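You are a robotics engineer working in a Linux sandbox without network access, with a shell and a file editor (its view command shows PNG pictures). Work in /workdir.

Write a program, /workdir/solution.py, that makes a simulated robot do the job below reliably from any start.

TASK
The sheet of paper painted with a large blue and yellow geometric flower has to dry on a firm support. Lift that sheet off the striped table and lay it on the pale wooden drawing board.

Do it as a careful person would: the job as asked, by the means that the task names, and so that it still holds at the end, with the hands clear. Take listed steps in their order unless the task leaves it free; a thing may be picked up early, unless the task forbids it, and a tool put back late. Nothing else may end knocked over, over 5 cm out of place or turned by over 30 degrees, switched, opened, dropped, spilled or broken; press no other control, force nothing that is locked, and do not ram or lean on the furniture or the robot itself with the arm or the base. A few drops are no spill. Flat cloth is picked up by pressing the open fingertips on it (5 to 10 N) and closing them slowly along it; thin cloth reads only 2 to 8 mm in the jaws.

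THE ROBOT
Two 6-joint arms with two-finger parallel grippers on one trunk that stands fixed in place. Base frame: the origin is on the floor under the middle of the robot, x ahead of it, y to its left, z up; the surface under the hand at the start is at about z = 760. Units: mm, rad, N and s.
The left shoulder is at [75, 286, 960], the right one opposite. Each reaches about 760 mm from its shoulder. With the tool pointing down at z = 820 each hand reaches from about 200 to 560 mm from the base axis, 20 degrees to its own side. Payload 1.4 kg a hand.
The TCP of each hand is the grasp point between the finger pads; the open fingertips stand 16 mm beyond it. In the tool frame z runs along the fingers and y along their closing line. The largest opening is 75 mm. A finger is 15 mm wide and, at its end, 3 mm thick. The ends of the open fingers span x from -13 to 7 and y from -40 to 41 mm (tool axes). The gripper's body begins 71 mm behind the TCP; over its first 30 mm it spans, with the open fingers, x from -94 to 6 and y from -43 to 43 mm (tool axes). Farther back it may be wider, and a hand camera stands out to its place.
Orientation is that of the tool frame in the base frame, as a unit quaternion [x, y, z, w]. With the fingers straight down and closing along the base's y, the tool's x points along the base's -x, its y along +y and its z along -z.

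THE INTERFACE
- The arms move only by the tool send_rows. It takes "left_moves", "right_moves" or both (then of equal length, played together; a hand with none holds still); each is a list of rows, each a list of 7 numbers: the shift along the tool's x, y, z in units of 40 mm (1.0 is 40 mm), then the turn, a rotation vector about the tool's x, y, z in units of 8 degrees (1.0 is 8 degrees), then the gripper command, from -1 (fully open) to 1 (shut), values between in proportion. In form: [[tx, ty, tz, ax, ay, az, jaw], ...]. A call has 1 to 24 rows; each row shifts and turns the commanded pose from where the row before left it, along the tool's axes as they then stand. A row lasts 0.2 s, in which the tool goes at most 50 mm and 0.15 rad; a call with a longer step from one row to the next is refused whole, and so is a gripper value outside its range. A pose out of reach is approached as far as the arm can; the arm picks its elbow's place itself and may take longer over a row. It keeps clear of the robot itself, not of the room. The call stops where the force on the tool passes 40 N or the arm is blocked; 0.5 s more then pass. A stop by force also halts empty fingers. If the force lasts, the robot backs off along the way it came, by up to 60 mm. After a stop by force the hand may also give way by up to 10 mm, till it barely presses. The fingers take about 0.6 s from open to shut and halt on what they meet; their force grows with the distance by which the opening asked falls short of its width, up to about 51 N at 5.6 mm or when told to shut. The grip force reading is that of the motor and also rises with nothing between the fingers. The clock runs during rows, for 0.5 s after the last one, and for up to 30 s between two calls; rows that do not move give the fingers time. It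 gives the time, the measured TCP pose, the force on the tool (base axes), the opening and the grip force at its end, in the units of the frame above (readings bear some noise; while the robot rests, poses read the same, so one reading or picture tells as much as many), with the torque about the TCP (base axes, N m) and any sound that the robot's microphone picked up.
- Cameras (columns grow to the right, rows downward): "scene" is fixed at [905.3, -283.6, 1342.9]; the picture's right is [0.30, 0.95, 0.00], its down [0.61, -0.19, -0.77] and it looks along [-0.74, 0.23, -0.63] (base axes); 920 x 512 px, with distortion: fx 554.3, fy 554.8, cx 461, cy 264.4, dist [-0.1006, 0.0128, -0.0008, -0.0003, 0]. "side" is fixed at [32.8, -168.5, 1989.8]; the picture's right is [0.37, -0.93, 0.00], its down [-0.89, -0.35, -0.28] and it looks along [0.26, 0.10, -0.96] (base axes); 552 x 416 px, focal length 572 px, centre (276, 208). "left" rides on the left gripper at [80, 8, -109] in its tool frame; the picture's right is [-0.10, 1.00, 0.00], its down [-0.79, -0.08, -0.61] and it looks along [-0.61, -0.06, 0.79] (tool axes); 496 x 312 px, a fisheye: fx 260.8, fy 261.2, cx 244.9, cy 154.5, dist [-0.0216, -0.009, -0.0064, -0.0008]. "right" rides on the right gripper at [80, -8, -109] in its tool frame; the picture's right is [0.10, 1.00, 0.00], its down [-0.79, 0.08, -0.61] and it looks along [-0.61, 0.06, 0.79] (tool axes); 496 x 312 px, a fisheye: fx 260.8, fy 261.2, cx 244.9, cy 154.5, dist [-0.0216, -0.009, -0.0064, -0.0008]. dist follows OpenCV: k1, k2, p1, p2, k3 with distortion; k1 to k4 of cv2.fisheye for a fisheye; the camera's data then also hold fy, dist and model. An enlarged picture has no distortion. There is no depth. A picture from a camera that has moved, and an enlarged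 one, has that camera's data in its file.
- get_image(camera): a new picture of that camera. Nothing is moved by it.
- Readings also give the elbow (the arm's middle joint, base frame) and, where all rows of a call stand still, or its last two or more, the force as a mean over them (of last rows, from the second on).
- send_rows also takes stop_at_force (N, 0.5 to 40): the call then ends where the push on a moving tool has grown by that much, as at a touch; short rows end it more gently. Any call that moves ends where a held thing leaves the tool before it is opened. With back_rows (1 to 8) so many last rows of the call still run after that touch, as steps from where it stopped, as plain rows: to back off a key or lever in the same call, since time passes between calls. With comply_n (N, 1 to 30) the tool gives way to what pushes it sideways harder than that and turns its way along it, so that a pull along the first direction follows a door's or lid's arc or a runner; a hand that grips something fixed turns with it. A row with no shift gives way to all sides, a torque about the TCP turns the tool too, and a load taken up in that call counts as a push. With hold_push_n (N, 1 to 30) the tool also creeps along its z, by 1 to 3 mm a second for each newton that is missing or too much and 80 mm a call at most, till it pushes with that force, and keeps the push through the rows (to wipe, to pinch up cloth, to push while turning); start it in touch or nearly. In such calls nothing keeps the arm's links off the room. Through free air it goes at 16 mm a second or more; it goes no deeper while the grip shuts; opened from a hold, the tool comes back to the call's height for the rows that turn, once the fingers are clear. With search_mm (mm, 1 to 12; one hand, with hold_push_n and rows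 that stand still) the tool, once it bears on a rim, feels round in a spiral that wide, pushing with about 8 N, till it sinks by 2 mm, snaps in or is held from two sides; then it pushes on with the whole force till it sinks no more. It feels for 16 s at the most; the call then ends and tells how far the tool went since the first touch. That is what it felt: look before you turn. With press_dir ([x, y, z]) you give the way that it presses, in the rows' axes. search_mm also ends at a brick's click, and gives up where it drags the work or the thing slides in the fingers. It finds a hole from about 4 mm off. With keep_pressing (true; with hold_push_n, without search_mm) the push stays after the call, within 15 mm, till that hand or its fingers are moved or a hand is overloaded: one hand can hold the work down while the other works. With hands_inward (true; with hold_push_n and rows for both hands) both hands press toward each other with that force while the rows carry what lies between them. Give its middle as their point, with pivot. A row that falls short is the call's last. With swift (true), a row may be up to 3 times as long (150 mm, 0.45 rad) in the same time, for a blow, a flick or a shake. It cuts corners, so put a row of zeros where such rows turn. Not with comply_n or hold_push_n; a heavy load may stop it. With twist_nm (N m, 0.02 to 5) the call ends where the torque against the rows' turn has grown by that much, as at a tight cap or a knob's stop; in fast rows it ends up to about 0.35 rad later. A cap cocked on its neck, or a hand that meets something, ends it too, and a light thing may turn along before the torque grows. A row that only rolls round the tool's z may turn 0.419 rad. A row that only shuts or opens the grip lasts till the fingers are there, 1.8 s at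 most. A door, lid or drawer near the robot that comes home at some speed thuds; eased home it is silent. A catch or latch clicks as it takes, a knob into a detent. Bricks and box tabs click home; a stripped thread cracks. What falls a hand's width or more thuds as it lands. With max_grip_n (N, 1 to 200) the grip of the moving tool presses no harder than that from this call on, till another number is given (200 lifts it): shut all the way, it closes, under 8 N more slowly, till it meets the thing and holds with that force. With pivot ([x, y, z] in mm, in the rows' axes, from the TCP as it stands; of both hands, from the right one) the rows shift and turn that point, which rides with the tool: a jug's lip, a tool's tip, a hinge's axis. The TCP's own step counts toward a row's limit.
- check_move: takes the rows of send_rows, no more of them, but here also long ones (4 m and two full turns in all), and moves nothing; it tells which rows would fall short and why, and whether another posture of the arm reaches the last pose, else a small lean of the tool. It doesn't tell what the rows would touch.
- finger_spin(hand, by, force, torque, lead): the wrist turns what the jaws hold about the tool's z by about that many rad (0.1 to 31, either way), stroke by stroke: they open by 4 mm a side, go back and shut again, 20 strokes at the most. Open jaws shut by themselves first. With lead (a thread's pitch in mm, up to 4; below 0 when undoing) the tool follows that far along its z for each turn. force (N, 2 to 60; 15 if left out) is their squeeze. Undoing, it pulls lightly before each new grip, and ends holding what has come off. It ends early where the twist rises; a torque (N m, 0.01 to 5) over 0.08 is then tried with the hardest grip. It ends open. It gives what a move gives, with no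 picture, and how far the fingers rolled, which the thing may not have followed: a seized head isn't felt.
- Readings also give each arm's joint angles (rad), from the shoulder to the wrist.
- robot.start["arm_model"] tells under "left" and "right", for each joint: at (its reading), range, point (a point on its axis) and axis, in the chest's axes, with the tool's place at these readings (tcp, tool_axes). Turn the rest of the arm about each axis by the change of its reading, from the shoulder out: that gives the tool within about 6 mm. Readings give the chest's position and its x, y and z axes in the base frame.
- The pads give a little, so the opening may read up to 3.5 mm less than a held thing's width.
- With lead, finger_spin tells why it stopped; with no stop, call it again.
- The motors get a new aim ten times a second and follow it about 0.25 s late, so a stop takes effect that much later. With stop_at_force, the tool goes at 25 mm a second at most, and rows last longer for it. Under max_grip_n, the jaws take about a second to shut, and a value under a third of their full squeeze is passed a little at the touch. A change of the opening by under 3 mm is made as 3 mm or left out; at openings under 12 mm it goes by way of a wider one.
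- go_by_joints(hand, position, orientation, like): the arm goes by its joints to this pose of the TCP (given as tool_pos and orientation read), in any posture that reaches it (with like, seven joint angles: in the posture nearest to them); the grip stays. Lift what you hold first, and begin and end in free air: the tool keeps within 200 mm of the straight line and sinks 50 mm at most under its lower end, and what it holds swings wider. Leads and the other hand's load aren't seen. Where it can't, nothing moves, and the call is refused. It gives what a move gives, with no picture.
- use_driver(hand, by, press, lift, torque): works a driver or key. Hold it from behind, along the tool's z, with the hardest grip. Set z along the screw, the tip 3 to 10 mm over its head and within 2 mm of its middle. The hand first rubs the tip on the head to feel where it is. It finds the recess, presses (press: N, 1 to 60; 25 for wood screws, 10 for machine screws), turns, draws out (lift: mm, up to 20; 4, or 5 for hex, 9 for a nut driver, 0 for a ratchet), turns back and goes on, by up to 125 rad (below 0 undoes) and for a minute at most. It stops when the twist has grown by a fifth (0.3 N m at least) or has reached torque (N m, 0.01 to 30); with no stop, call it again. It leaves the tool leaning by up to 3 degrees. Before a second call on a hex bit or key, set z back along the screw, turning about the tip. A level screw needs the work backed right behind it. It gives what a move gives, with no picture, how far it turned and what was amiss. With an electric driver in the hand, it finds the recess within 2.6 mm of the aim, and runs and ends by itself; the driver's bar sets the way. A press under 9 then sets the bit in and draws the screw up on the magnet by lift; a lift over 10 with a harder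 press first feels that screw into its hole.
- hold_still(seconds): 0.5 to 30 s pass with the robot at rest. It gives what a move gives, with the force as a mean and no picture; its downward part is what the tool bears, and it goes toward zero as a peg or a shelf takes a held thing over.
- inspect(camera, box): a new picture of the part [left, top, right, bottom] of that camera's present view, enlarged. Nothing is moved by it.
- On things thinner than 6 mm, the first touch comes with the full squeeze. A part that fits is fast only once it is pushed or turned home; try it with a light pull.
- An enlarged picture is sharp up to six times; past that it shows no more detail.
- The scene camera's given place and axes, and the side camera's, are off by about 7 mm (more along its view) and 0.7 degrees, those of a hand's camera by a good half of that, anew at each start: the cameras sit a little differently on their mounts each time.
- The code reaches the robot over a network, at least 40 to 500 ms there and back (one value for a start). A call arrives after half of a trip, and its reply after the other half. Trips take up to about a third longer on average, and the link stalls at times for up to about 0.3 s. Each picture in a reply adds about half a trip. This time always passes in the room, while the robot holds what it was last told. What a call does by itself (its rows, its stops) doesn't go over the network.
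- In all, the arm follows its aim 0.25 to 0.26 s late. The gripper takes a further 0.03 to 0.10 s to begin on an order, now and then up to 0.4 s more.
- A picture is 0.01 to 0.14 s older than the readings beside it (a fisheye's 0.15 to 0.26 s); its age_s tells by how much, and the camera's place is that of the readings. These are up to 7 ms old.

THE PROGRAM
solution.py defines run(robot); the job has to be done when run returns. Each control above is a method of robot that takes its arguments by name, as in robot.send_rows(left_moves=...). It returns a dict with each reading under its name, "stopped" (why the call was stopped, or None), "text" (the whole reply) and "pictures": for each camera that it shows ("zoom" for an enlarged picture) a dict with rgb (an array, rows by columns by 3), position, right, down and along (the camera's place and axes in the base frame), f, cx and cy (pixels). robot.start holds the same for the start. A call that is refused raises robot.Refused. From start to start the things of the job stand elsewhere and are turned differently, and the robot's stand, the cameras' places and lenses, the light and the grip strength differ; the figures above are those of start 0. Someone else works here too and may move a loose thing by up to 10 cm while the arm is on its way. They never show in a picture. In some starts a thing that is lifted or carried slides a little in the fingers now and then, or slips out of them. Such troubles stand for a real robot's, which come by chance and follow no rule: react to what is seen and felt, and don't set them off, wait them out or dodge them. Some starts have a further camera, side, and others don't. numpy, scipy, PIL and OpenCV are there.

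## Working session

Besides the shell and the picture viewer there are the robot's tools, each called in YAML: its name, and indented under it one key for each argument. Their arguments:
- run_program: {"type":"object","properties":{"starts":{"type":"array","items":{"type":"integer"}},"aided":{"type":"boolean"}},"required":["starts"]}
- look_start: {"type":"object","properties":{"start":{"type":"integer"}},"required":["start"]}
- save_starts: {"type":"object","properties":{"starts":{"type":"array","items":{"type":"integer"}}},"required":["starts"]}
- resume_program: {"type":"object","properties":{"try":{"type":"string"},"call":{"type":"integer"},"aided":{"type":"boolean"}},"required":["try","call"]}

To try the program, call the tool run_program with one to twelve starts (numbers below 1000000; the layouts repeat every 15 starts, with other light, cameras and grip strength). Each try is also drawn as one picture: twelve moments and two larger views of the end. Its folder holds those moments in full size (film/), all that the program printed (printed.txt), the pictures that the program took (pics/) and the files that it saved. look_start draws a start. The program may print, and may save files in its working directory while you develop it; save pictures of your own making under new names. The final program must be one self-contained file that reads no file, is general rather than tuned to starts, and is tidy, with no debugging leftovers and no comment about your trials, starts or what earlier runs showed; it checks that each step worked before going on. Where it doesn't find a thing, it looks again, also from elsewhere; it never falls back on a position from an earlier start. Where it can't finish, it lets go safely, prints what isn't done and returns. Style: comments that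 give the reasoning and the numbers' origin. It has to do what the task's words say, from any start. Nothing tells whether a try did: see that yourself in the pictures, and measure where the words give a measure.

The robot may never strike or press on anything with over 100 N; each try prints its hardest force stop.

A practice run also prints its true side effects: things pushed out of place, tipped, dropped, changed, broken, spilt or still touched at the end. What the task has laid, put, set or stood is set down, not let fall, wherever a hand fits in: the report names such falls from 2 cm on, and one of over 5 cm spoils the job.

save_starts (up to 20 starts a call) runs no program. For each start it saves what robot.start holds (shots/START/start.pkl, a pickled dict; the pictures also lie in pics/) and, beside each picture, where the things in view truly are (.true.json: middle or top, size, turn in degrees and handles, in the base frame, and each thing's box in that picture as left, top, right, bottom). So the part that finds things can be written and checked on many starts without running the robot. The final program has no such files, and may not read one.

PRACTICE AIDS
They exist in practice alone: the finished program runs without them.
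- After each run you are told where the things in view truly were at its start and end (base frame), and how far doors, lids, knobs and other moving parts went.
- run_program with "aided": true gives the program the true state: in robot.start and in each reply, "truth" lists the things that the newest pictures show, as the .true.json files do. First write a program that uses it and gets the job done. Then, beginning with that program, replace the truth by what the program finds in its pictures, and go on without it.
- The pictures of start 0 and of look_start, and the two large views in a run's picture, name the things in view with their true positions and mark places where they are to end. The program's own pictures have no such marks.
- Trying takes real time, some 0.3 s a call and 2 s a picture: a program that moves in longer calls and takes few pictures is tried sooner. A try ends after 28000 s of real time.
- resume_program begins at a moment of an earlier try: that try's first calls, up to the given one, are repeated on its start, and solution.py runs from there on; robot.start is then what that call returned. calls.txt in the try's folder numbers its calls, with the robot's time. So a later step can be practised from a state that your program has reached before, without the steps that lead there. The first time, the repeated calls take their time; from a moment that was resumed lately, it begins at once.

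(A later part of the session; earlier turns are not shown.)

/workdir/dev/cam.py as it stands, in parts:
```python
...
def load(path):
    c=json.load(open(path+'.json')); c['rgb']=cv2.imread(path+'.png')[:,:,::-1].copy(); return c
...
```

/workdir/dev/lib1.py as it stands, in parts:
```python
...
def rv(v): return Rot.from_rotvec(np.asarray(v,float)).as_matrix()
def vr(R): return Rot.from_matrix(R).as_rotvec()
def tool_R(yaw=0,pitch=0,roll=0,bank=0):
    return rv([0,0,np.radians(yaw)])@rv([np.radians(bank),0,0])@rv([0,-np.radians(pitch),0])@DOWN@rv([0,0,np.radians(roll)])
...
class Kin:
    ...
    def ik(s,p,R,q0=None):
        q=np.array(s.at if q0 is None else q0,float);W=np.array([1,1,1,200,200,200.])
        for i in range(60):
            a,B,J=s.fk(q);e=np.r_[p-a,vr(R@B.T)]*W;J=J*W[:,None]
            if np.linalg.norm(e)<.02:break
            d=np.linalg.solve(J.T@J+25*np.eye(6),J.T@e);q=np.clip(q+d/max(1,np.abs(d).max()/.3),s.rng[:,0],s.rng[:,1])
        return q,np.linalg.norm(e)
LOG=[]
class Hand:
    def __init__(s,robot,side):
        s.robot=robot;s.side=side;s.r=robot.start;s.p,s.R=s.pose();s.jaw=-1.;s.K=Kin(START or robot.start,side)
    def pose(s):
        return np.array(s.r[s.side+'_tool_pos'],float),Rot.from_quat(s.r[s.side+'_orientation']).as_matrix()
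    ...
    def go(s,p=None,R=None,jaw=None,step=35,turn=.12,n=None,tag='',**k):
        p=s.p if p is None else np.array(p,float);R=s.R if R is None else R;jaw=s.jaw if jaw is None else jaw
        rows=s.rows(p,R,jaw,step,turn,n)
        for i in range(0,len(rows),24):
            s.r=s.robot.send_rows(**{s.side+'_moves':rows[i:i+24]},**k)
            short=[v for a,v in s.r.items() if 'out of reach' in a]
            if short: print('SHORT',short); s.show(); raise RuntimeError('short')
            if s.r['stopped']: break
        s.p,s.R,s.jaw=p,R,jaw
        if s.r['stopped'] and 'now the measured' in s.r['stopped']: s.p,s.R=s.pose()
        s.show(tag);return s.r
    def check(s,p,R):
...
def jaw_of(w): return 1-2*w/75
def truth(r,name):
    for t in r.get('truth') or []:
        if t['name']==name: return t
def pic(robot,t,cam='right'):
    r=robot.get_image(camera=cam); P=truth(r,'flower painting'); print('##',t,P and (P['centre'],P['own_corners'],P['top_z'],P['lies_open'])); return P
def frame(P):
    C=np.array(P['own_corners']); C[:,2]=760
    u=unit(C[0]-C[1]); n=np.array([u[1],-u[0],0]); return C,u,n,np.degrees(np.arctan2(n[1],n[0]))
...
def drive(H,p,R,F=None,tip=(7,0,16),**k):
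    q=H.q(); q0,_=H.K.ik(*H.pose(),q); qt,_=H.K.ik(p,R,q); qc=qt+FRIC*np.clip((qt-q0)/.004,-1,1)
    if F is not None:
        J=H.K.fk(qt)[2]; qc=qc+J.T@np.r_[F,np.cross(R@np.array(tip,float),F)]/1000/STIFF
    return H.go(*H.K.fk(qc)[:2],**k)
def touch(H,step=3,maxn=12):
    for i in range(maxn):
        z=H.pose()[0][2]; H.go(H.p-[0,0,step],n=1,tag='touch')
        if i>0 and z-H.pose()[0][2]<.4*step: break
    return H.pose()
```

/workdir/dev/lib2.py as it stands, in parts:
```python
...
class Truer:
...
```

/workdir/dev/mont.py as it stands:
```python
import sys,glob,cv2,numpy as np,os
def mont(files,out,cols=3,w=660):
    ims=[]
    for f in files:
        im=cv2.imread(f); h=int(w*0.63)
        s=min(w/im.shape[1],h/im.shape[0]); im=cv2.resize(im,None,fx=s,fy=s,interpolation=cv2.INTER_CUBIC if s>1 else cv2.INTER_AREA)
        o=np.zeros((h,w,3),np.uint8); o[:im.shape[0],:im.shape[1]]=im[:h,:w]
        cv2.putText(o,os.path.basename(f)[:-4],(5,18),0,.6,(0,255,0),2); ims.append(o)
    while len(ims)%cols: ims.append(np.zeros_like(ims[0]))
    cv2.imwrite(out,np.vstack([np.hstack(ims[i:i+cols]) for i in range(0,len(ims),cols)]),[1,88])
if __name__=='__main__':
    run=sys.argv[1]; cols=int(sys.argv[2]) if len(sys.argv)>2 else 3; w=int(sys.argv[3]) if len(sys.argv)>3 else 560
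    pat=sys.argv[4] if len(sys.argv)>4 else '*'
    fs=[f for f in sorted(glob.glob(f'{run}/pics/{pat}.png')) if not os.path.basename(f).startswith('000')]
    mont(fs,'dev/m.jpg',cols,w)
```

View /workdir/dev/m.jpg

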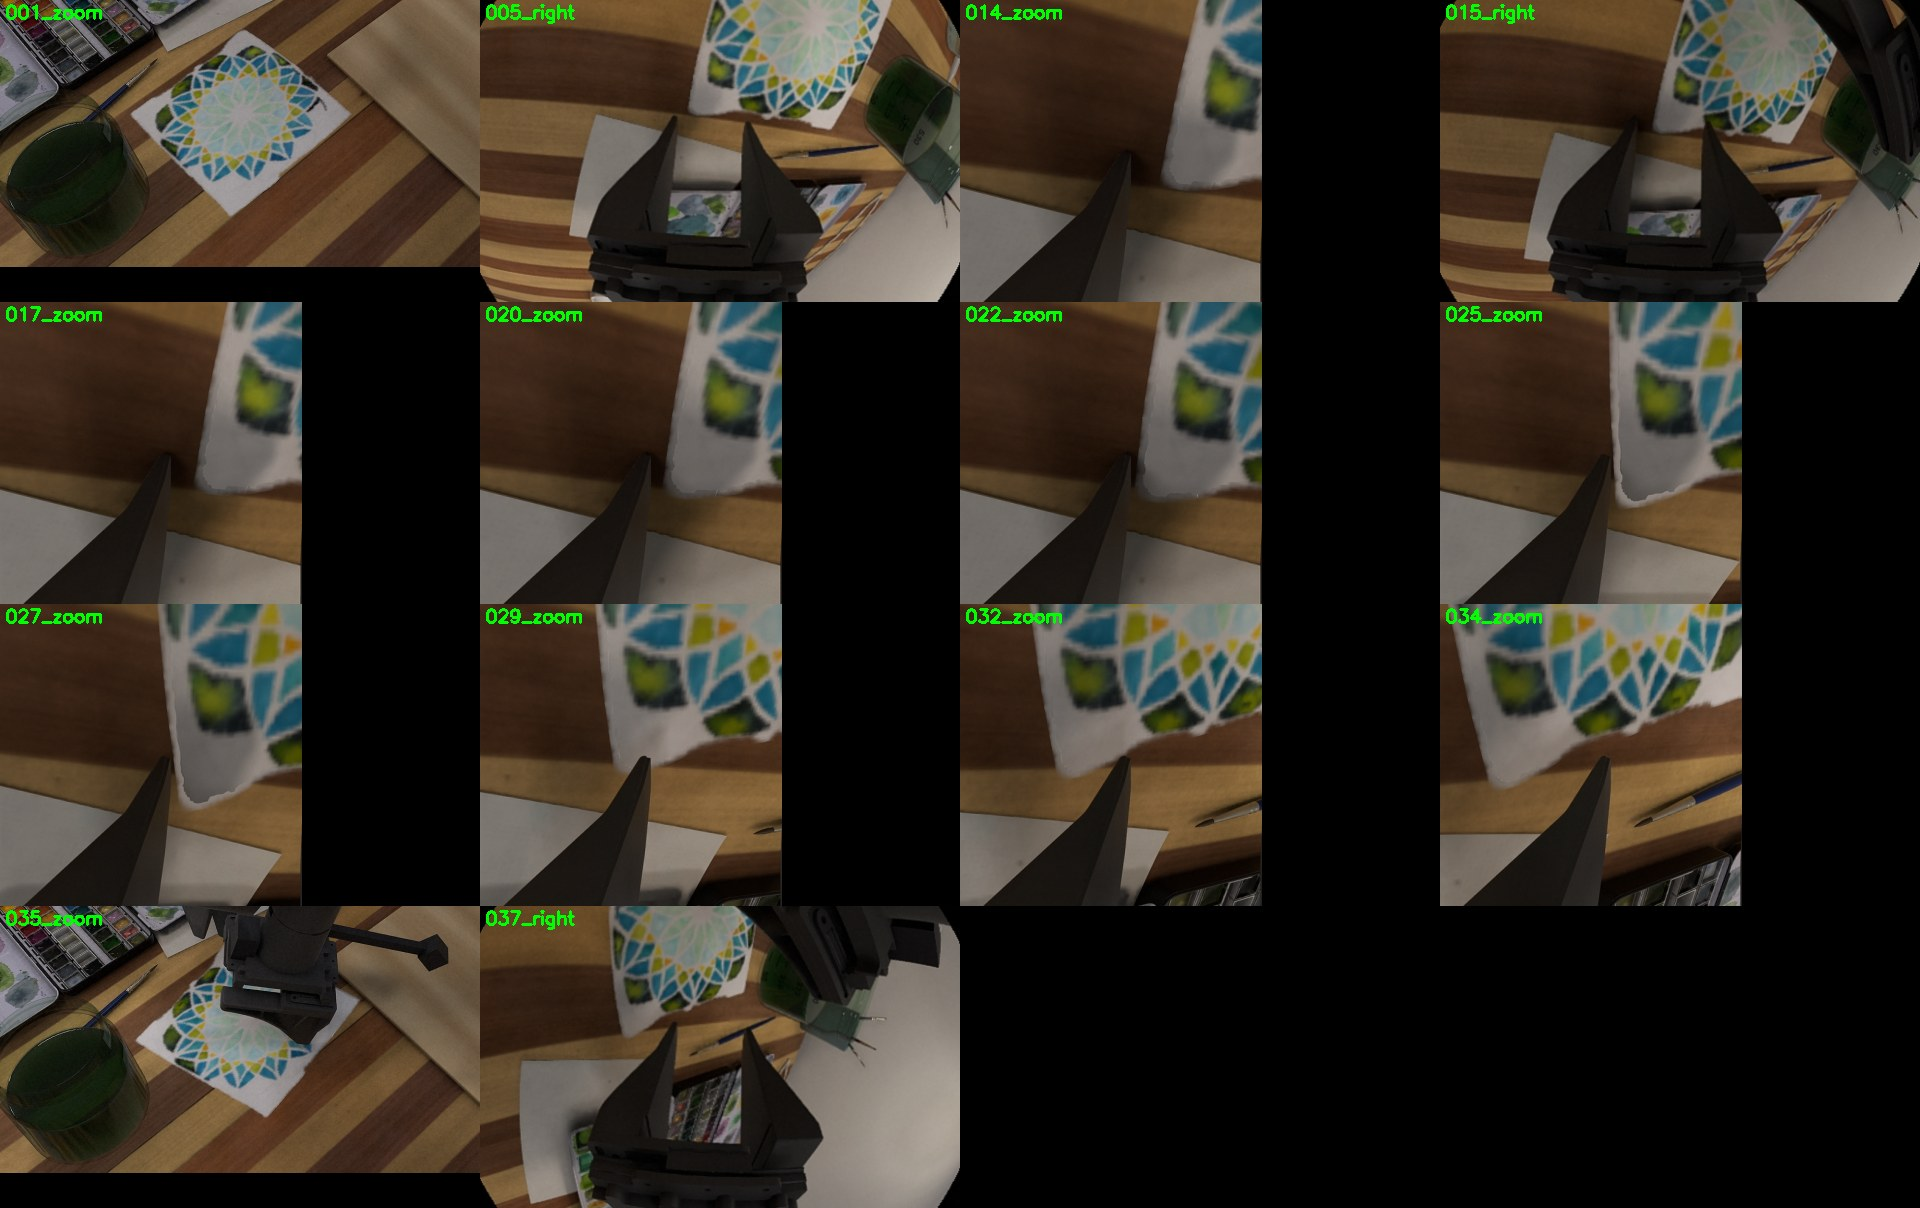

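View /workdir/start0/pics/000_scene.png

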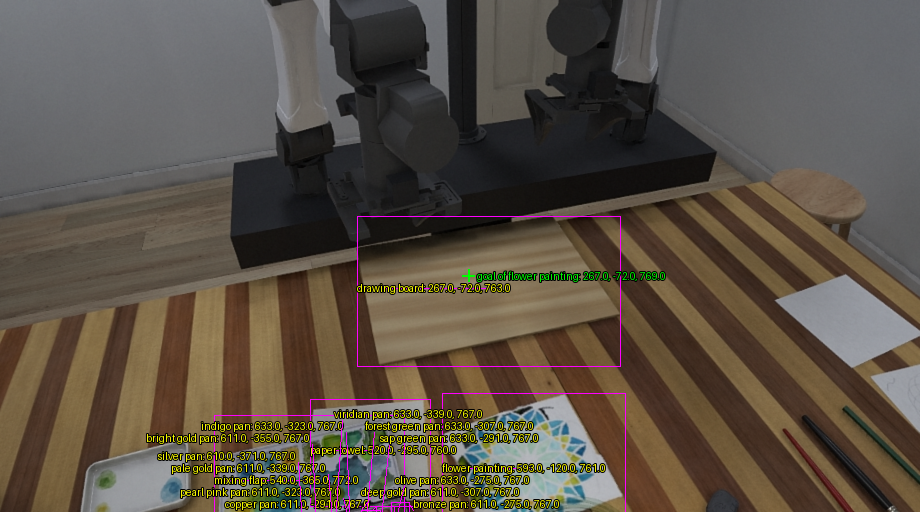

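```bash
cd /workdir; cat > dev/k2.py <<'E'
exec(open('dev/lib1.py').read())
S=pickle.load(open('shots/7/start.pkl','rb'))
KR,KL=Kin(S,'right'),Kin(S,'left')
print(KR.rng)
def best(K,p,R):
    b=None
    for q6 in (-1.5,0,1.5):
        q0=K.at.copy(); q0[5]=q6
        q,e=K.ik(p,R,q0); q,e=K.ik(p,R,q)
        if b is None or e<b[1]-.1: b=(q,e)
    return b
for c in ((473,-156),(523,-206),(573,-156),(640,-156)):
  for roll in (90,-90):
    for hd in (55,70):
      for p in (25,40,55):
        R=tool_R(hd,p,roll); T=np.array([1,-np.sign(roll)*22,16.])
        q,e=best(KR,np.array([*c,762.])-R@T,R); print(c,roll,hd,p,q.round(2),round(e,1))
for c in ((537,-22),(587,-72),(637,-22),(700,-22)):
  for roll in (0,90,-90):
    for hd in (0,-30):
      for p in (25,35,45):
        R=tool_R(hd,p,roll); T=np.array([1,0,16.])
        q,e=best(KL,np.array([*c,762.])-R@T,R); print('B',c,roll,hd,p,q.round(2),round(e,1))
E
python3 dev/k2.py
```

```text
[[-2.58309  3.01942]
 [-1.53589  2.05949]
 [ 0.03491  3.05433]
 [-1.53589  1.53589]
 [ 0.03491  3.10669]
 [-2.05949  2.05949]]
(473, -156) 90 55 25 [0.17 0.73 1.71 0.38 1.27 0.83] 0.0
(473, -156) 90 55 40 [0.09 0.68 1.95 0.02 1.06 0.84] 0.0
(473, -156) 90 55 55 [ 0.02  0.72  2.12 -0.4   0.85  0.9 ] 0.0
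(473, -156) 90 70 25 [0.17 0.81 1.56 0.55 1.2  0.56] 0.0
(473, -156) 90 70 40 [0.08 0.78 1.74 0.29 0.95 0.54] 0.0
(473, -156) 90 70 55 [0.   0.81 1.86 0.02 0.69 0.57] 0.0
(473, -156) -90 55 25 [ 0.35  0.56  2.04  0.18  1.32 -2.06] 16.6
(473, -156) -90 55 40 [ 0.27  0.52  2.28 -0.23  1.15 -2.06] 15.5
(473, -156) -90 55 55 [ 0.19  0.61  2.45 -0.72  0.97 -2.06] 3.5
(473, -156) -90 70 25 [ 0.3   0.57  2.01  0.29  1.23 -2.06] 78.9
(473, -156) -90 70 40 [ 0.2   0.55  2.18 -0.    0.99 -2.06] 83.8
(473, -156) -90 70 55 [ 0.1   0.62  2.31 -0.34  0.74 -2.06] 78.2
(523, -206) 90 55 25 [0.05 0.89 1.41 0.56 1.23 0.7 ] 0.0
(523, -206) 90 55 40 [-0.03  0.82  1.66  0.23  1.    0.71] 0.0
(523, -206) 90 55 55 [-0.1   0.84  1.83 -0.13  0.77  0.77] 0.0
(523, -206) 90 70 25 [0.05 0.98 1.22 0.76 1.17 0.44] 0.0
(523, -206) 90 70 40 [-0.03  0.95  1.39  0.55  0.91  0.4 ] 0.0
(523, -206) 90 70 55 [-0.11  0.97  1.5   0.34  0.65  0.4 ] 0.0
(523, -206) -90 55 25 [ 0.19  0.66  1.84  0.31  1.27 -2.06] 48.3
(523, -206) -90 55 40 [ 0.1   0.62  2.07 -0.05  1.06 -2.06] 47.9
(523, -206) -90 55 55 [ 0.02  0.67  2.24 -0.47  0.85 -2.06] 35.4
(523, -206) -90 70 25 [ 0.15  0.68  1.8   0.45  1.19 -2.06] 110.7
(523, -206) -90 70 40 [ 0.05  0.66  1.95  0.22  0.94 -2.06] 118.2
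(523, -206) -90 70 55 [-0.04  0.71  2.05 -0.03  0.68 -2.06] 117.8
(573, -156) 90 55 25 [0.14 1.11 0.98 0.75 1.26 0.8 ] 0.0
(573, -156) 90 55 40 [0.07 0.98 1.35 0.32 1.05 0.82] 0.0
(573, -156) 90 55 55 [ 0.01  0.96  1.58 -0.1   0.84  0.9 ] 0.0
(573, -156) 90 70 25 [0.14 1.29 0.61 1.02 1.19 0.53] 0.0
(573, -156) 90 70 40 [0.07 1.14 1.01 0.67 0.94 0.52] 0.0
(573, -156) 90 70 55 [0.   1.11 1.22 0.36 0.69 0.57] 0.0
(573, -156) -90 55 25 [ 0.27  0.85  1.5   0.45  1.3  -2.06] 31.1
(573, -156) -90 55 40 [ 0.21  0.77  1.79  0.04  1.12 -2.06] 27.4
(573, -156) -90 55 55 [ 0.15  0.79  1.99 -0.42  0.93 -2.06] 11.9
(573, -156) -90 70 25 [ 0.24  0.87  1.45  0.57  1.21 -2.06] 92.0
(573, -156) -90 70 40 [ 0.16  0.81  1.67  0.28  0.97 -2.06] 93.7
(573, -156) -90 70 55 [ 0.08  0.84  1.82 -0.04  0.73 -2.06] 84.2
(640, -156) 90 55 25 [0.12 1.36 0.5  0.94 1.25 0.8 ] 26.1
(640, -156) 90 55 40 [0.06 1.34 0.63 0.69 1.05 0.81] 0.0
(640, -156) 90 55 55 [0.01 1.2  1.08 0.17 0.84 0.9 ] 0.0
(640, -156) 90 70 25 [0.12 1.37 0.48 1.03 1.19 0.54] 48.4
(640, -156) 90 70 40 [0.06 1.62 0.03 1.14 0.94 0.53] 26.4
(640, -156) 90 70 55 [0.   1.69 0.03 0.95 0.69 0.57] 6.5
(640, -156) -90 55 25 [ 0.24  1.12  0.97  0.72  1.29 -2.06] 37.9
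(640, -156) -90 55 40 [ 0.18  0.97  1.37  0.26  1.1  -2.06] 32.8
(640, -156) -90 55 55 [ 0.12  0.95  1.63 -0.2   0.92 -2.06] 15.7
(640, -156) -90 70 25 [ 0.21  1.16  0.88  0.86  1.2  -2.06] 98.2
(640, -156) -90 70 40 [ 0.14  1.04  1.2   0.52  0.97 -2.06] 98.3
(640, -156) -90 70 55 [ 0.07  1.03  1.4   0.19  0.72 -2.06] 87.0
B (537, -22) 0 0 25 [0.63 1.24 0.7  0.85 1.82 0.58] 0.0
B (537, -22) 0 0 35 [0.67 1.05 1.12 0.47 1.93 0.57] 0.0
B (537, -22) 0 0 45 [0.7  0.96 1.39 0.14 2.05 0.54] 0.0
B (537, -22) 0 -30 25 [0.6  1.15 0.87 0.68 1.6  0.07] 0.0
B (537, -22) 0 -30 35 [0.6  0.98 1.29 0.27 1.62 0.07] 0.0
B (537, -22) 0 -30 45 [ 0.61  0.89  1.57 -0.1   1.63  0.06] 0.0
B (537, -22) 90 0 25 [ 0.74  1.25  0.74  0.82  1.86 -0.88] 0.0
B (537, -22) 90 0 35 [ 0.78  1.12  1.09  0.47  1.99 -0.89] 0.0
B (537, -22) 90 0 45 [ 0.81  1.07  1.31  0.16  2.11 -0.93] 0.0
B (537, -22) 90 -30 25 [ 0.69  1.01  1.23  0.47  1.64 -1.42] 0.0
B (537, -22) 90 -30 35 [ 0.7   0.92  1.51  0.1   1.67 -1.42] 0.0
B (537, -22) 90 -30 45 [ 0.71  0.89  1.72 -0.25  1.7  -1.44] 0.0
B (537, -22) -90 0 25 [0.61 0.96 1.33 0.49 1.81 2.06] 14.7
B (537, -22) -90 0 35 [0.64 0.89 1.56 0.18 1.92 2.06] 11.9
B (537, -22) -90 0 45 [ 0.67  0.87  1.73 -0.13  2.03  2.06] 4.9
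B (537, -22) -90 -30 25 [0.51 0.98 1.29 0.43 1.57 1.56] 0.0
B (537, -22) -90 -30 35 [0.51 0.9  1.57 0.07 1.57 1.56] 0.0
B (537, -22) -90 -30 45 [ 0.51  0.87  1.77 -0.28  1.56  1.56] 0.0
B (587, -72) 0 0 25 [0.65 1.58 0.03 1.14 1.83 0.6 ] 49.8
B (587, -72) 0 0 35 [0.68 1.59 0.03 1.   1.94 0.58] 19.1
B (587, -72) 0 0 45 [0.71 1.32 0.67 0.51 2.05 0.55] 0.0
B (587, -72) 0 -30 25 [0.62 1.57 0.06 1.06 1.61 0.09] 39.8
B (587, -72) 0 -30 35 [0.63 1.5  0.24 0.79 1.63 0.08] 0.3
B (587, -72) 0 -30 45 [0.63 1.15 1.03 0.17 1.65 0.08] 0.0
B (587, -72) 90 0 25 [ 0.75  1.61  0.03  1.14  1.86 -0.89] 48.1
B (587, -72) 90 0 35 [ 0.78  1.64  0.04  0.99  1.98 -0.9 ] 22.2
B (587, -72) 90 0 45 [ 0.81  1.5   0.41  0.62  2.11 -0.93] 0.0
B (587, -72) 90 -30 25 [ 0.71  1.46  0.33  0.91  1.65 -1.41] 9.8
B (587, -72) 90 -30 35 [ 0.71  1.21  0.93  0.4   1.68 -1.41] 0.0
B (587, -72) 90 -30 45 [ 0.72  1.12  1.25  0.    1.71 -1.43] 0.0
B (587, -72) -90 0 25 [0.63 1.36 0.52 0.9  1.82 2.06] 19.1
B (587, -72) -90 0 35 [0.66 1.16 1.01 0.46 1.93 2.06] 15.6
B (587, -72) -90 0 45 [0.69 1.09 1.27 0.12 2.04 2.06] 7.7
B (587, -72) -90 -30 25 [0.55 1.44 0.37 0.9  1.58 1.59] 0.0
B (587, -72) -90 -30 35 [0.55 1.16 1.04 0.34 1.59 1.59] 0.0
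B (587, -72) -90 -30 45 [ 0.55  1.08  1.33 -0.05  1.59  1.59] 0.0
B (637, -22) 0 0 25 [0.54 1.58 0.03 1.11 1.79 0.49] 60.1
B (637, -22) 0 0 35 [0.56 1.6  0.03 0.95 1.88 0.47] 27.1
B (637, -22) 0 0 45 [0.59 1.39 0.53 0.53 1.98 0.44] 0.0
B (637, -22) 0 -30 25 [ 0.51  1.58  0.03  1.06  1.56 -0.01] 52.7
B (637, -22) 0 -30 35 [ 0.51  1.6   0.04  0.88  1.56 -0.01] 14.6
B (637, -22) 0 -30 45 [ 0.51  1.24  0.86  0.26  1.56 -0.01] 0.0
B (637, -22) 90 0 25 [ 0.63  1.61  0.03  1.1   1.82 -1.  ] 52.2
B (637, -22) 90 0 35 [ 0.66  1.64  0.03  0.94  1.93 -1.01] 23.8
B (637, -22) 90 0 45 [ 0.69  1.5   0.43  0.55  2.04 -1.05] 0.0
B (637, -22) 90 -30 25 [ 0.58  1.52  0.21  0.95  1.6  -1.52] 17.6
B (637, -22) 90 -30 35 [ 0.59  1.26  0.82  0.45  1.61 -1.52] 0.0
B (637, -22) 90 -30 45 [ 0.59  1.15  1.18  0.03  1.62 -1.52] 0.0
B (637, -22) -90 0 25 [0.51 1.45 0.34 0.96 1.78 2.04] 9.6
B (637, -22) -90 0 35 [0.53 1.22 0.89 0.49 1.87 2.02] 0.0
B (637, -22) -90 0 45 [0.55 1.13 1.19 0.11 1.95 1.98] 0.0
B (637, -22) -90 -30 25 [0.43 1.61 0.04 1.05 1.53 1.49] 18.2
B (637, -22) -90 -30 35 [0.43 1.28 0.8  0.46 1.51 1.49] 0.0
B (637, -22) -90 -30 45 [0.42 1.16 1.16 0.04 1.5  1.5 ] 0.0
B (700, -22) 0 0 25 [0.49 1.36 0.52 0.71 1.77 0.43] 92.1
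B (700, -22) 0 0 35 [0.51 1.38 0.51 0.61 1.85 0.41] 66.8
B (700, -22) 0 0 45 [0.53 1.56 0.22 0.6  1.93 0.38] 40.1
B (700, -22) 0 -30 25 [ 0.46  1.36  0.52  0.66  1.55 -0.05] 85.6
B (700, -22) 0 -30 35 [ 0.46  1.61  0.03  0.85  1.53 -0.05] 64.1
B (700, -22) 0 -30 45 [ 0.46  1.48  0.37  0.49  1.52 -0.05] 30.1
B (700, -22) 90 0 25 [ 0.58  1.39  0.5   0.77  1.79 -1.08] 90.1
B (700, -22) 90 0 35 [ 0.6   1.46  0.42  0.7   1.89 -1.08] 68.8
B (700, -22) 90 0 45 [ 0.62  1.7   0.03  0.7   1.99 -1.12] 42.3
B (700, -22) 90 -30 25 [ 0.53  1.54  0.2   0.92  1.57 -1.58] 63.5
B (700, -22) 90 -30 35 [ 0.53  1.65  0.05  0.82  1.57 -1.57] 29.9
B (700, -22) 90 -30 45 [ 0.53  1.51  0.42  0.42  1.58 -1.57] 0.0
B (700, -22) -90 0 25 [0.46 1.43 0.41 0.88 1.76 1.99] 58.3
B (700, -22) -90 0 35 [0.48 1.57 0.19 0.81 1.84 1.97] 27.4
B (700, -22) -90 0 45 [0.5  1.48 0.48 0.46 1.91 1.94] 0.0
B (700, -22) -90 -30 25 [0.39 1.4  0.49 0.76 1.52 1.46] 66.5
B (700, -22) -90 -30 35 [0.38 1.62 0.1  0.8  1.49 1.46] 36.5
B (700, -22) -90 -30 45 [0.38 1.71 0.03 0.62 1.47 1.47] 4.3
```

```bash
cd /workdir; cat > dev/e8.py <<'E'
def run(robot):
    A=Hand(robot,'right'); B=Hand(robot,'left'); TR=Truer(robot)
    C,u,n,yaw=frame(truth(robot.start,'flower painting'))
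    w=40; T=np.array([1,-w/2-2,16.])
    e=C[1]+n*7
    hd=yaw+68; d=np.array([np.cos(np.radians(hd)),np.sin(np.radians(hd)),0])
    pitch=28
    RA=tool_R(hd,pitch,90); at=lambda g,R:g-R@T
    drive(A,at(e-u*9+[0,0,70],RA),RA,jaw=jaw_of(w))
    drive(A,at(e-u*9+[0,0,22],RA),RA)
    p,R=TR.pose(A); pm,Rm=A.pose(); print('true tip',p+R@T,'read',pm+Rm@T,np.degrees(vr(R@Rm.T)))
    off=(pm+Rm@T)-(p+R@T); Roff=Rm@R.T
    TB=np.array([1,-10,16.])
    gB=C[1]+n*72+u*130; RB=tool_R(-30,45,90); pB=gB-RB@TB
    drive(B,pB+[0,0,80],RB,jaw=jaw_of(16)); drive(B,pB+[0,0,20],RB)
    drive(B,pB+[0,0,3],RB,np.array([0,0,-4.]),TB,n=6,tag='B')
    def look(t): 
        P=truth(robot.inspect(camera='right',box=[140,65,300,165]),'flower painting'); print('##',t,P and (P['own_corners'],P['top_z']))
    RA=Roff@RA
    drive(A,at(e-u*7+off+[0,0,4],RA),RA)
    p,R=touch(A); look('touch')
    a,b=TR.pose(A); print('true tip',a+b@T,'edge',e)
    pB,RB=B.pose()
    for s in (4,7,10):
        drive(B,pB-u*s,RB,np.array([0,0,-4.])-u*1.5,TB,n=3,tag='B s=%d'%s); look(s)
    p,R=A.pose(); tip=p+R@T
    for f,h,dp in ((1,6,0),(4,11,6),(10,13,14),(18,13,22),(28,13,27)):
        R2=rv(np.cross(d,UP)*np.radians(dp))@R
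        drive(A,tip+d*f+UP*(h+dp*.2)-R2@T,R2,n=4,tag='A %d %d'%(f,h)); a,b=A.pose(); print('   tip moved',(a+b@T-tip)@d,(a+b@T-tip)[2]); look((f,h))
    robot.inspect(camera='scene',box=[170,300,400,500]); pic(robot,'end')
    pickle.dump(LOG,open('log.pkl','wb'))
E
cat dev/lib1.py dev/lib2.py dev/e8.py > solution.py
```

```text
(no output)
```

run_program:
  starts: [7]
  aided: true

```text
start 7: the program ran to its end; ended at 39 s after 30 calls; force stops 1, the hardest at 40 N; side effects: none; picture: runs/010_start7/film.png
truly, at the start (base frame, mm): flower painting middle [543.0, -70.0, 761.0], its own corners [[464.0, 12.0, 762.0], [475.0, -156.0, 763.0], [620.0, -150.0, 762.0], [614.0, 15.0, 762.0]], 0% lying open; drawing board middle [306.0, 122.0, 763.0], turned 88.0 degrees; paper towel middle [470.0, -245.0, 760.0], its own corners [[417.0, -164.0, 761.0], [390.0, -301.0, 760.0], [523.0, -327.0, 760.0], [549.0, -189.0, 761.0]], 0% lying open; mixing flap middle [490.0, -315.0, 772.0], turned to 180.0 degrees (shut 0.0, open 180.0); bronze pan middle [561.0, -225.0, 767.0], turned -90.0 degrees; copper pan middle [561.0, -241.0, 767.0], turned -90.0 degrees; deep gold pan middle [561.0, -257.0, 767.0], turned -90.0 degrees; olive pan middle [583.0, -225.0, 767.0], turned -90.0 degrees; pearl pink pan middle [561.0, -273.0, 767.0], turned -90.0 degrees; sap green pan middle [583.0, -241.0, 767.0], turned -90.0 degrees; pale gold pan middle [561.0, -289.0, 767.0], turned -90.0 degrees; forest green pan middle [583.0, -257.0, 767.0], turned -90.0 degrees; indigo pan middle [583.0, -273.0, 767.0], turned -90.0 degrees; bright gold pan middle [561.0, -305.0, 767.0], turned -90.0 degrees; black pan middle [612.0, -225.0, 767.0], turned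 -90.0 degrees; viridian pan middle [583.0, -289.0, 767.0], turned -90.0 degrees
truly, at the end (base frame, mm): flower painting middle [545.0, -73.0, 761.0], its own corners [[468.0, 11.0, 762.0], [476.0, -158.0, 763.0], [621.0, -154.0, 762.0], [618.0, 11.0, 762.0]], 0% lying open; drawing board middle [306.0, 122.0, 763.0], turned 88.0 degrees; bronze pan middle [561.0, -225.0, 767.0], turned -90.0 degrees; paper towel middle [470.0, -245.0, 760.0], its own corners [[417.0, -164.0, 761.0], [390.0, -301.0, 760.0], [523.0, -327.0, 760.0], [549.0, -189.0, 761.0]], 0% lying open; copper pan middle [561.0, -241.0, 767.0], turned -90.0 degrees; olive pan middle [583.0, -225.0, 767.0], turned -90.0 degrees; sap green pan middle [583.0, -241.0, 767.0], turned -90.0 degrees; deep gold pan middle [561.0, -257.0, 767.0], turned -90.0 degrees; black pan middle [612.0, -225.0, 767.0], turned -90.0 degrees; forest green pan middle [583.0, -257.0, 767.0], turned -90.0 degrees; pearl pink pan middle [561.0, -273.0, 767.0], turned -90.0 degrees; empty pan middle [612.0, -241.0, 767.0], turned -90.0 degrees; indigo pan middle [583.0, -273.0, 767.0], turned -90.0 degrees; fine brush middle [650.0, -172.0, 763.0], turned -170.0 degrees; white pan middle [633.0, -225.0, 767.0], turned -90.0 degrees; pale gold pan middle [561.0, -289.0, 767.0], turned -90.0 degrees
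truly, parts that move: mixing flap turns from 0 (shut) to 180 (open) degrees: 180 at the start, 180 to 180 on the way, 180 at the end
 t 21.0 cmd [509.1 -21.7 746.8] meas [527.2 -28.8 781.2] dq [ -7. -46.  -7. -43.  20. -15.] F [-2.5, 1.7, 0.4] T [-0.02, -0.04, -0.02] w 16.0 0.1 
## 4 ([[468.0, 11.0, 762.0], [476.0, -158.0, 763.0], [621.0, -154.0, 762.0], [618.0, 11.0, 762.0]], 763.0)
B s=7 t 23.1 cmd [516.2 -21.9 749.7] meas [532.7 -31.2 786.4] dq [ -2. -50.  -7. -42.  19. -10.] F [-2.5, 1.7, 1.9] T [0.04, 0.05, 0.01] w 16.0 0.1 
## 7 ([[468.0, 11.0, 762.0], [476.0, -158.0, 763.0], [621.0, -154.0, 762.0], [618.0, 11.0, 762.0]], 763.0)
B s=10 t 25.4 cmd [509.8 -27.3 746.6] meas [528.3 -36.  785.2] dq [ -6. -53.  -6. -45.  18. -13.] F [-3.7, 4.7, 2.0] T [-0.11, -0.09, -0.06] w 16.0 0.1 
## 10 ([[468.0, 11.0, 762.0], [476.0, -158.0, 763.0], [621.0, -154.0, 762.0], [618.0, 11.0, 762.0]], 763.0)
A 1 6 t 27.7 cmd [ 486.8 -149.5  802.2] meas [ 482.5 -150.5  793.5] dq [-2. 20.  2.  1. -2. -5.] F [-2.2, 0.0, -2.1] T [0.05, -0.06, 0.01] w 40.0 0.0 
   tip moved 1.1403802873521907 4.545843229233128
## (1, 6) ([[468.0, 11.0, 762.0], [476.0, -158.0, 763.0], [621.0, -154.0, 762.0], [618.0, 11.0, 762.0]], 763.0)
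A 4 11 t 30.0 cmd [ 485.1 -152.5  805.9] meas [ 483.2 -152.4  799. ] dq [ 4. 16. -4.  2. 12. -0.] F [1.4, 0.7, -0.1] T [-0.08, 0.03, -0.04] w 40.0 0.1 
   tip moved 2.1875059815906566 9.025782542539332
## (4, 11) ([[468.0, 11.0, 762.0], [476.0, -158.0, 763.0], [621.0, -154.0, 762.0], [618.0, 11.0, 762.0]], 763.0)
A 10 13 t 32.4 cmd [ 485.7 -150.2  810.8] meas [ 484.1 -150.1  804.4] dq [  4.  17. -10.  12.  11. -11.] F [4.1, 0.0, -2.0] T [-0.12, 0.01, -0.03] w 40.0 0.1 
   tip moved 8.300168310215428 13.502821910452099
## (10, 13) ([[468.0, 11.0, 762.0], [476.0, -158.0, 763.0], [621.0, -154.0, 762.0], [618.0, 11.0, 762.0]], 763.0)
A 18 13 t 34.6 cmd [ 483.1 -146.5  803.1] meas [ 485.1 -145.8  806.6] dq [ 4. -9. -8.  8. 10. -7.] F [-2.9, 0.5, 2.1] T [-0.07, -0.04, -0.05] w 40.0 0.1 
   tip moved 16.574104619472532 15.28611016810521
## (18, 13) ([[468.0, 11.0, 762.0], [476.0, -158.0, 763.0], [621.0, -154.0, 762.0], [618.0, 11.0, 762.0]], 763.0)
A 28 13 t 36.9 cmd [ 484.4 -136.8  804.2] meas [ 487.9 -137.1  808.1] dq [  1.  -9. -10.  12.  14.  -8.] F [-0.1, 0.2, 2.7] T [-0.06, 0.01, -0.04] w 40.0 0.1 
   tip moved 27.97434377337299 16.799524392152875
## (28, 13) ([[468.0, 11.0, 762.0], [476.0, -158.0, 763.0], [621.0, -154.0, 762.0], [618.0, 11.0, 762.0]], 763.0)
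## end ([545.0, -73.0, 761.0], [[468.0, 11.0, 762.0], [476.0, -158.0, 763.0], [621.0, -154.0, 762.0], [618.0, 11.0, 762.0]], 763.0, 0.0)
```

```bash
cd /workdir; head -18 runs/010_start7/printed.txt | cut -c1-330; python3 dev/mont.py runs/010_start7 4 480
```

```text
 t 2.8 cmd [ 491.7 -154.7  852.5] meas [ 488.9 -154.1  855.7] dq [  4. -15.  12.  -0.   7.  -4.] F [-7.5, 0.0, 0.3] T [-0.12, -0.01, 0.02] w 40.0 0.1 
 t 4.1 cmd [ 484.1 -153.3  798.9] meas [ 486.8 -152.1  806.8] dq [  0. -14.  -3.   2.  -6.  -3.] F [-0.6, -0.8, 2.6] T [0.02, 0.04, 0.05] w 40.0 0.1 
true tip [ 482.75355423 -162.98907739  783.83584869] read [ 482.18413107 -163.06048562  782.31405487] [-1.82868559  2.75541373 -1.88028057]
 t 10.5 cmd [531.  -20.3 850.2] meas [528.8 -19.7 853.4] dq [  2. -10.   1.  17.   5.   8.] F [-3.3, 2.7, 0.7] T [-0.01, 0.04, 0.05] w 16.0 0.1 
 t 11.8 cmd [532.8 -16.4 789.7] meas [534.2 -18.7 796.6] dq [  3.  -9. -12.  14.   7.   5.] F [-3.1, 2.5, 3.2] T [0.05, 0.1, 0.07] w 16.0 0.2 
B t 13.9 cmd [513.1  -8.5 744.9] meas [530.  -18.  777.4] dq [ -2. -40. -13. -38.  16.  -9.] F [-1.6, 1.1, 5.4] T [0.01, 0.06, -0.05] w 15.7 0.1 
 t 15.2 cmd [ 483.8 -152.1  789.5] meas [ 483.8 -152.1  789.5] dq [ 0.  2. -2.  1.  0. -1.] F [1.8, -0.2, 1.0] T [-0.07, -0.05, -0.02] w 40.0 0.2 stopped in row 1 (right hand): the force on the tool passed its limit at 40 N (the readings are from after the stop); the commanded pose is now the measured one
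touch t 16.4 cmd [ 483.8 -152.1  786.5] meas [ 483.8 -152.3  789.1] dq [-2. -5. -4.  9.  0. -1.] F [-0.3, -0.3, 1.5] T [-0.07, 0.02, -0.02] w 40.0 0.0 
touch t 17.5 cmd [ 483.8 -152.1  783.5] meas [ 483.7 -152.2  789. ] dq [ -2. -11.  -6.  15.   0.  -1.] F [-1.4, -0.6, 2.5] T [-0.08, 0.02, -0.03] w 40.0 0.0 
## touch ([[469.0, 11.0, 762.0], [476.0, -158.0, 763.0], [621.0, -154.0, 762.0], [619.0, 11.0, 762.0]], 763.0)
true tip [ 479.44589834 -159.38094824  765.58952314] edge [ 481.98504311 -155.54264599  760.        ]
B s=4 t 21.0 cmd [509.1 -21.7 746.8] meas [527.2 -28.8 781.2] dq [ -7. -46.  -7. -43.  20. -15.] F [-2.5, 1.7, 0.4] T [-0.02, -0.04, -0.02] w 16.0 0.1 
## 4 ([[468.0, 11.0, 762.0], [476.0, -158.0, 763.0], [621.0, -154.0, 762.0], [618.0, 11.0, 762.0]], 763.0)
B s=7 t 23.1 cmd [516.2 -21.9 749.7] meas [532.7 -31.2 786.4] dq [ -2. -50.  -7. -42.  19. -10.] F [-2.5, 1.7, 1.9] T [0.04, 0.05, 0.01] w 16.0 0.1 
## 7 ([[468.0, 11.0, 762.0], [476.0, -158.0, 763.0], [621.0, -154.0, 762.0], [618.0, 11.0, 762.0]], 763.0)
B s=10 t 25.4 cmd [509.8 -27.3 746.6] meas [528.3 -36.  785.2] dq [ -6. -53.  -6. -45.  18. -13.] F [-3.7, 4.7, 2.0] T [-0.11, -0.09, -0.06] w 16.0 0.1 
## 10 ([[468.0, 11.0, 762.0], [476.0, -158.0, 763.0], [621.0, -154.0, 762.0], [618.0, 11.0, 762.0]], 763.0)
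A 1 6 t 27.7 cmd [ 486.8 -149.5  802.2] meas [ 482.5 -150.5  793.5] dq [-2. 20.  2.  1. -2. -5.] F [-2.2, 0.0, -2.1] T [0.05, -0.06, 0.01] w 40.0 0.0 
```

View /workdir/dev/m.jpg

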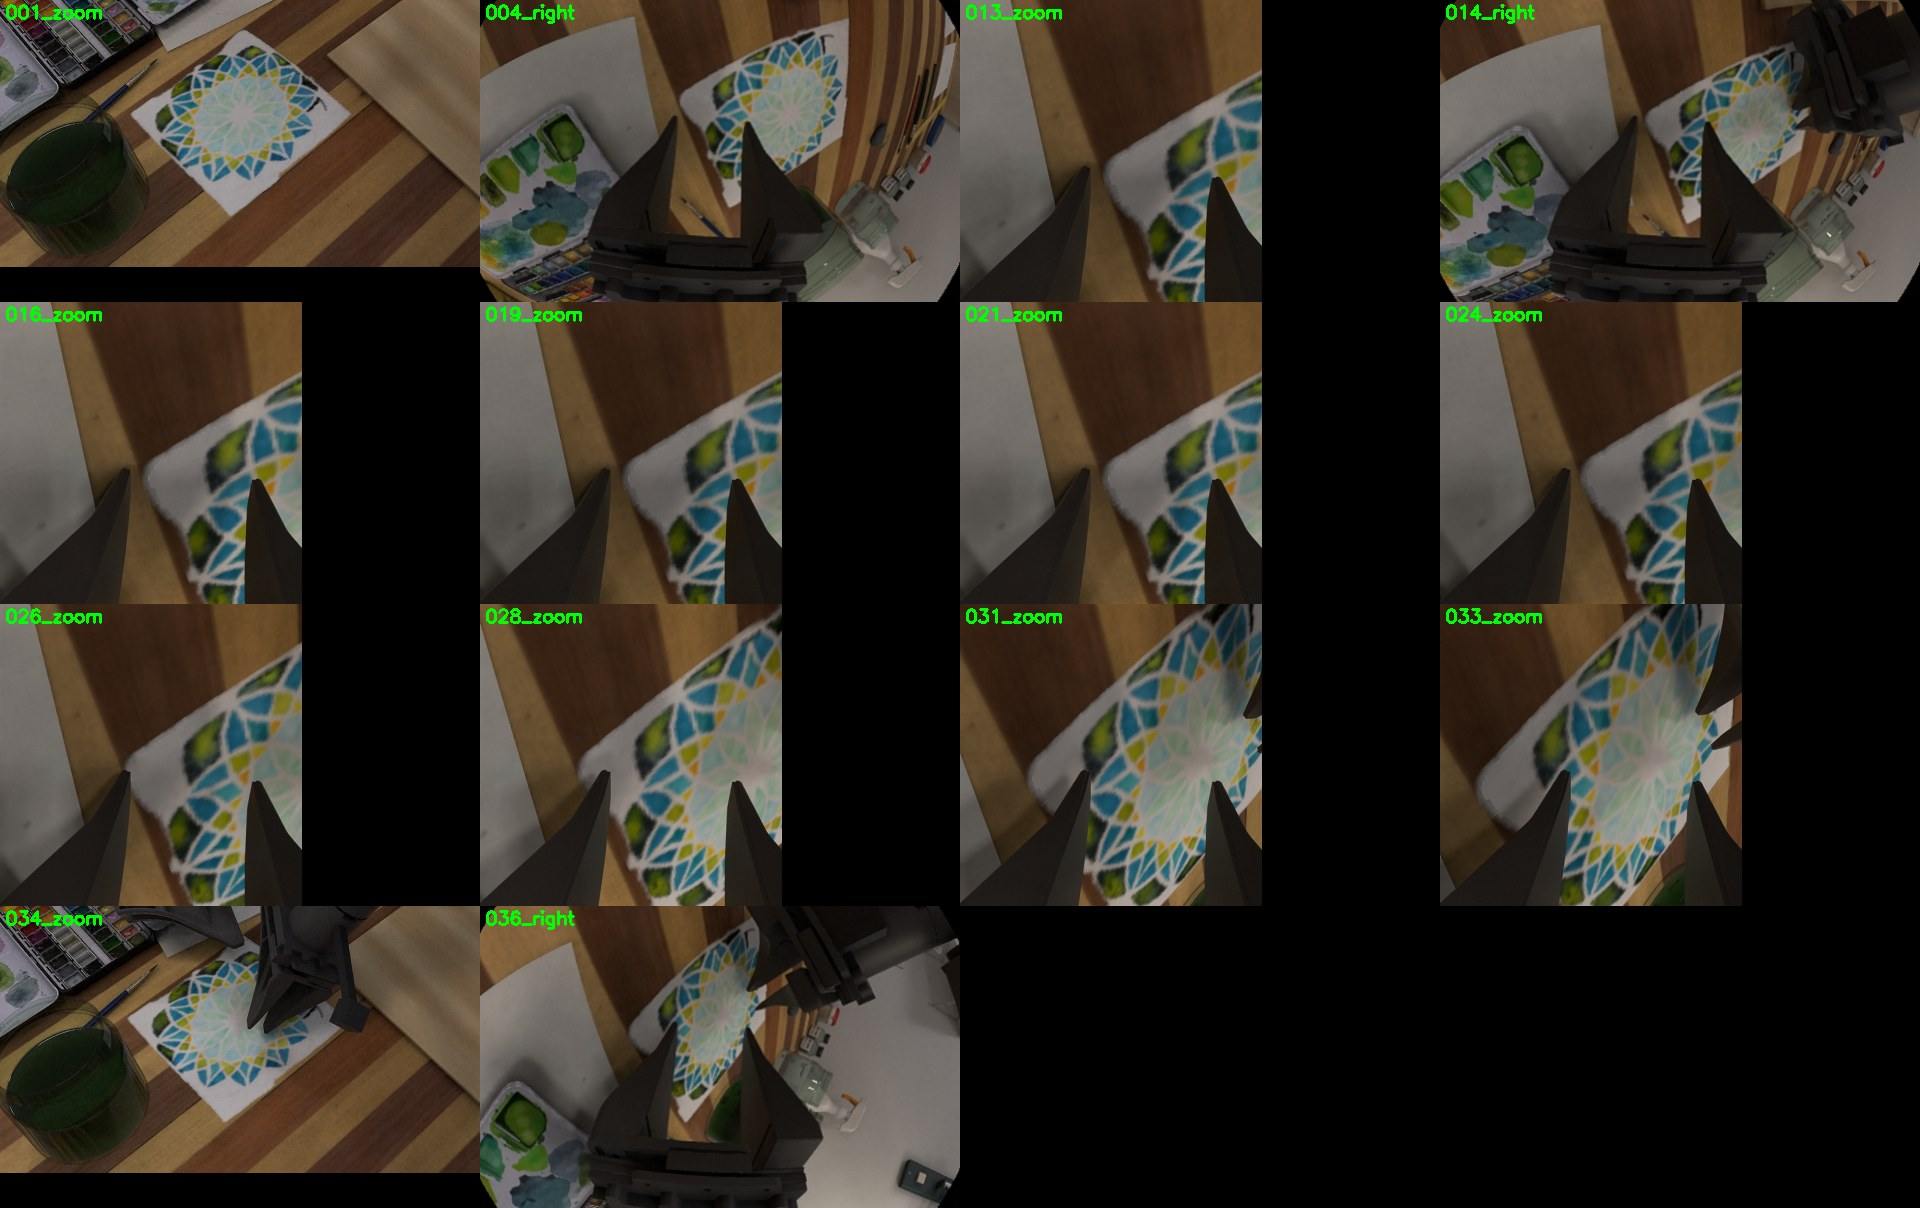

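```bash
cd /workdir; python3 - <<'E'
s=open('dev/lib1.py').read()
s=s.replace("LOG=[]\n","LOG=[];HANDS=[]\n")
s=s.replace("s.robot=robot;s.side=side;","HANDS.append(s);s.robot=robot;s.side=side;")
s=s.replace("""        if s.r['stopped'] and 'now the measured' in s.r['stopped']: s.p,s.R=s.pose()
""","""        for h in HANDS:
            h.r=s.r
            if s.r['stopped'] and 'now the measured' in s.r['stopped']: h.p,h.R=h.pose()
""")
open('dev/lib1.py','w').write(s)
s=open('dev/e8.py').read()
s=s.replace("drive(A,at(e-u*7+off+[0,0,4],RA),RA)\n","drive(A,at(e-u*8+off+[0,0,7],RA),RA,n=6)\n")
open('dev/e8.py','w').write(s)
E
cat dev/lib1.py dev/lib2.py dev/e8.py > solution.py
```

```text
(no output)
```

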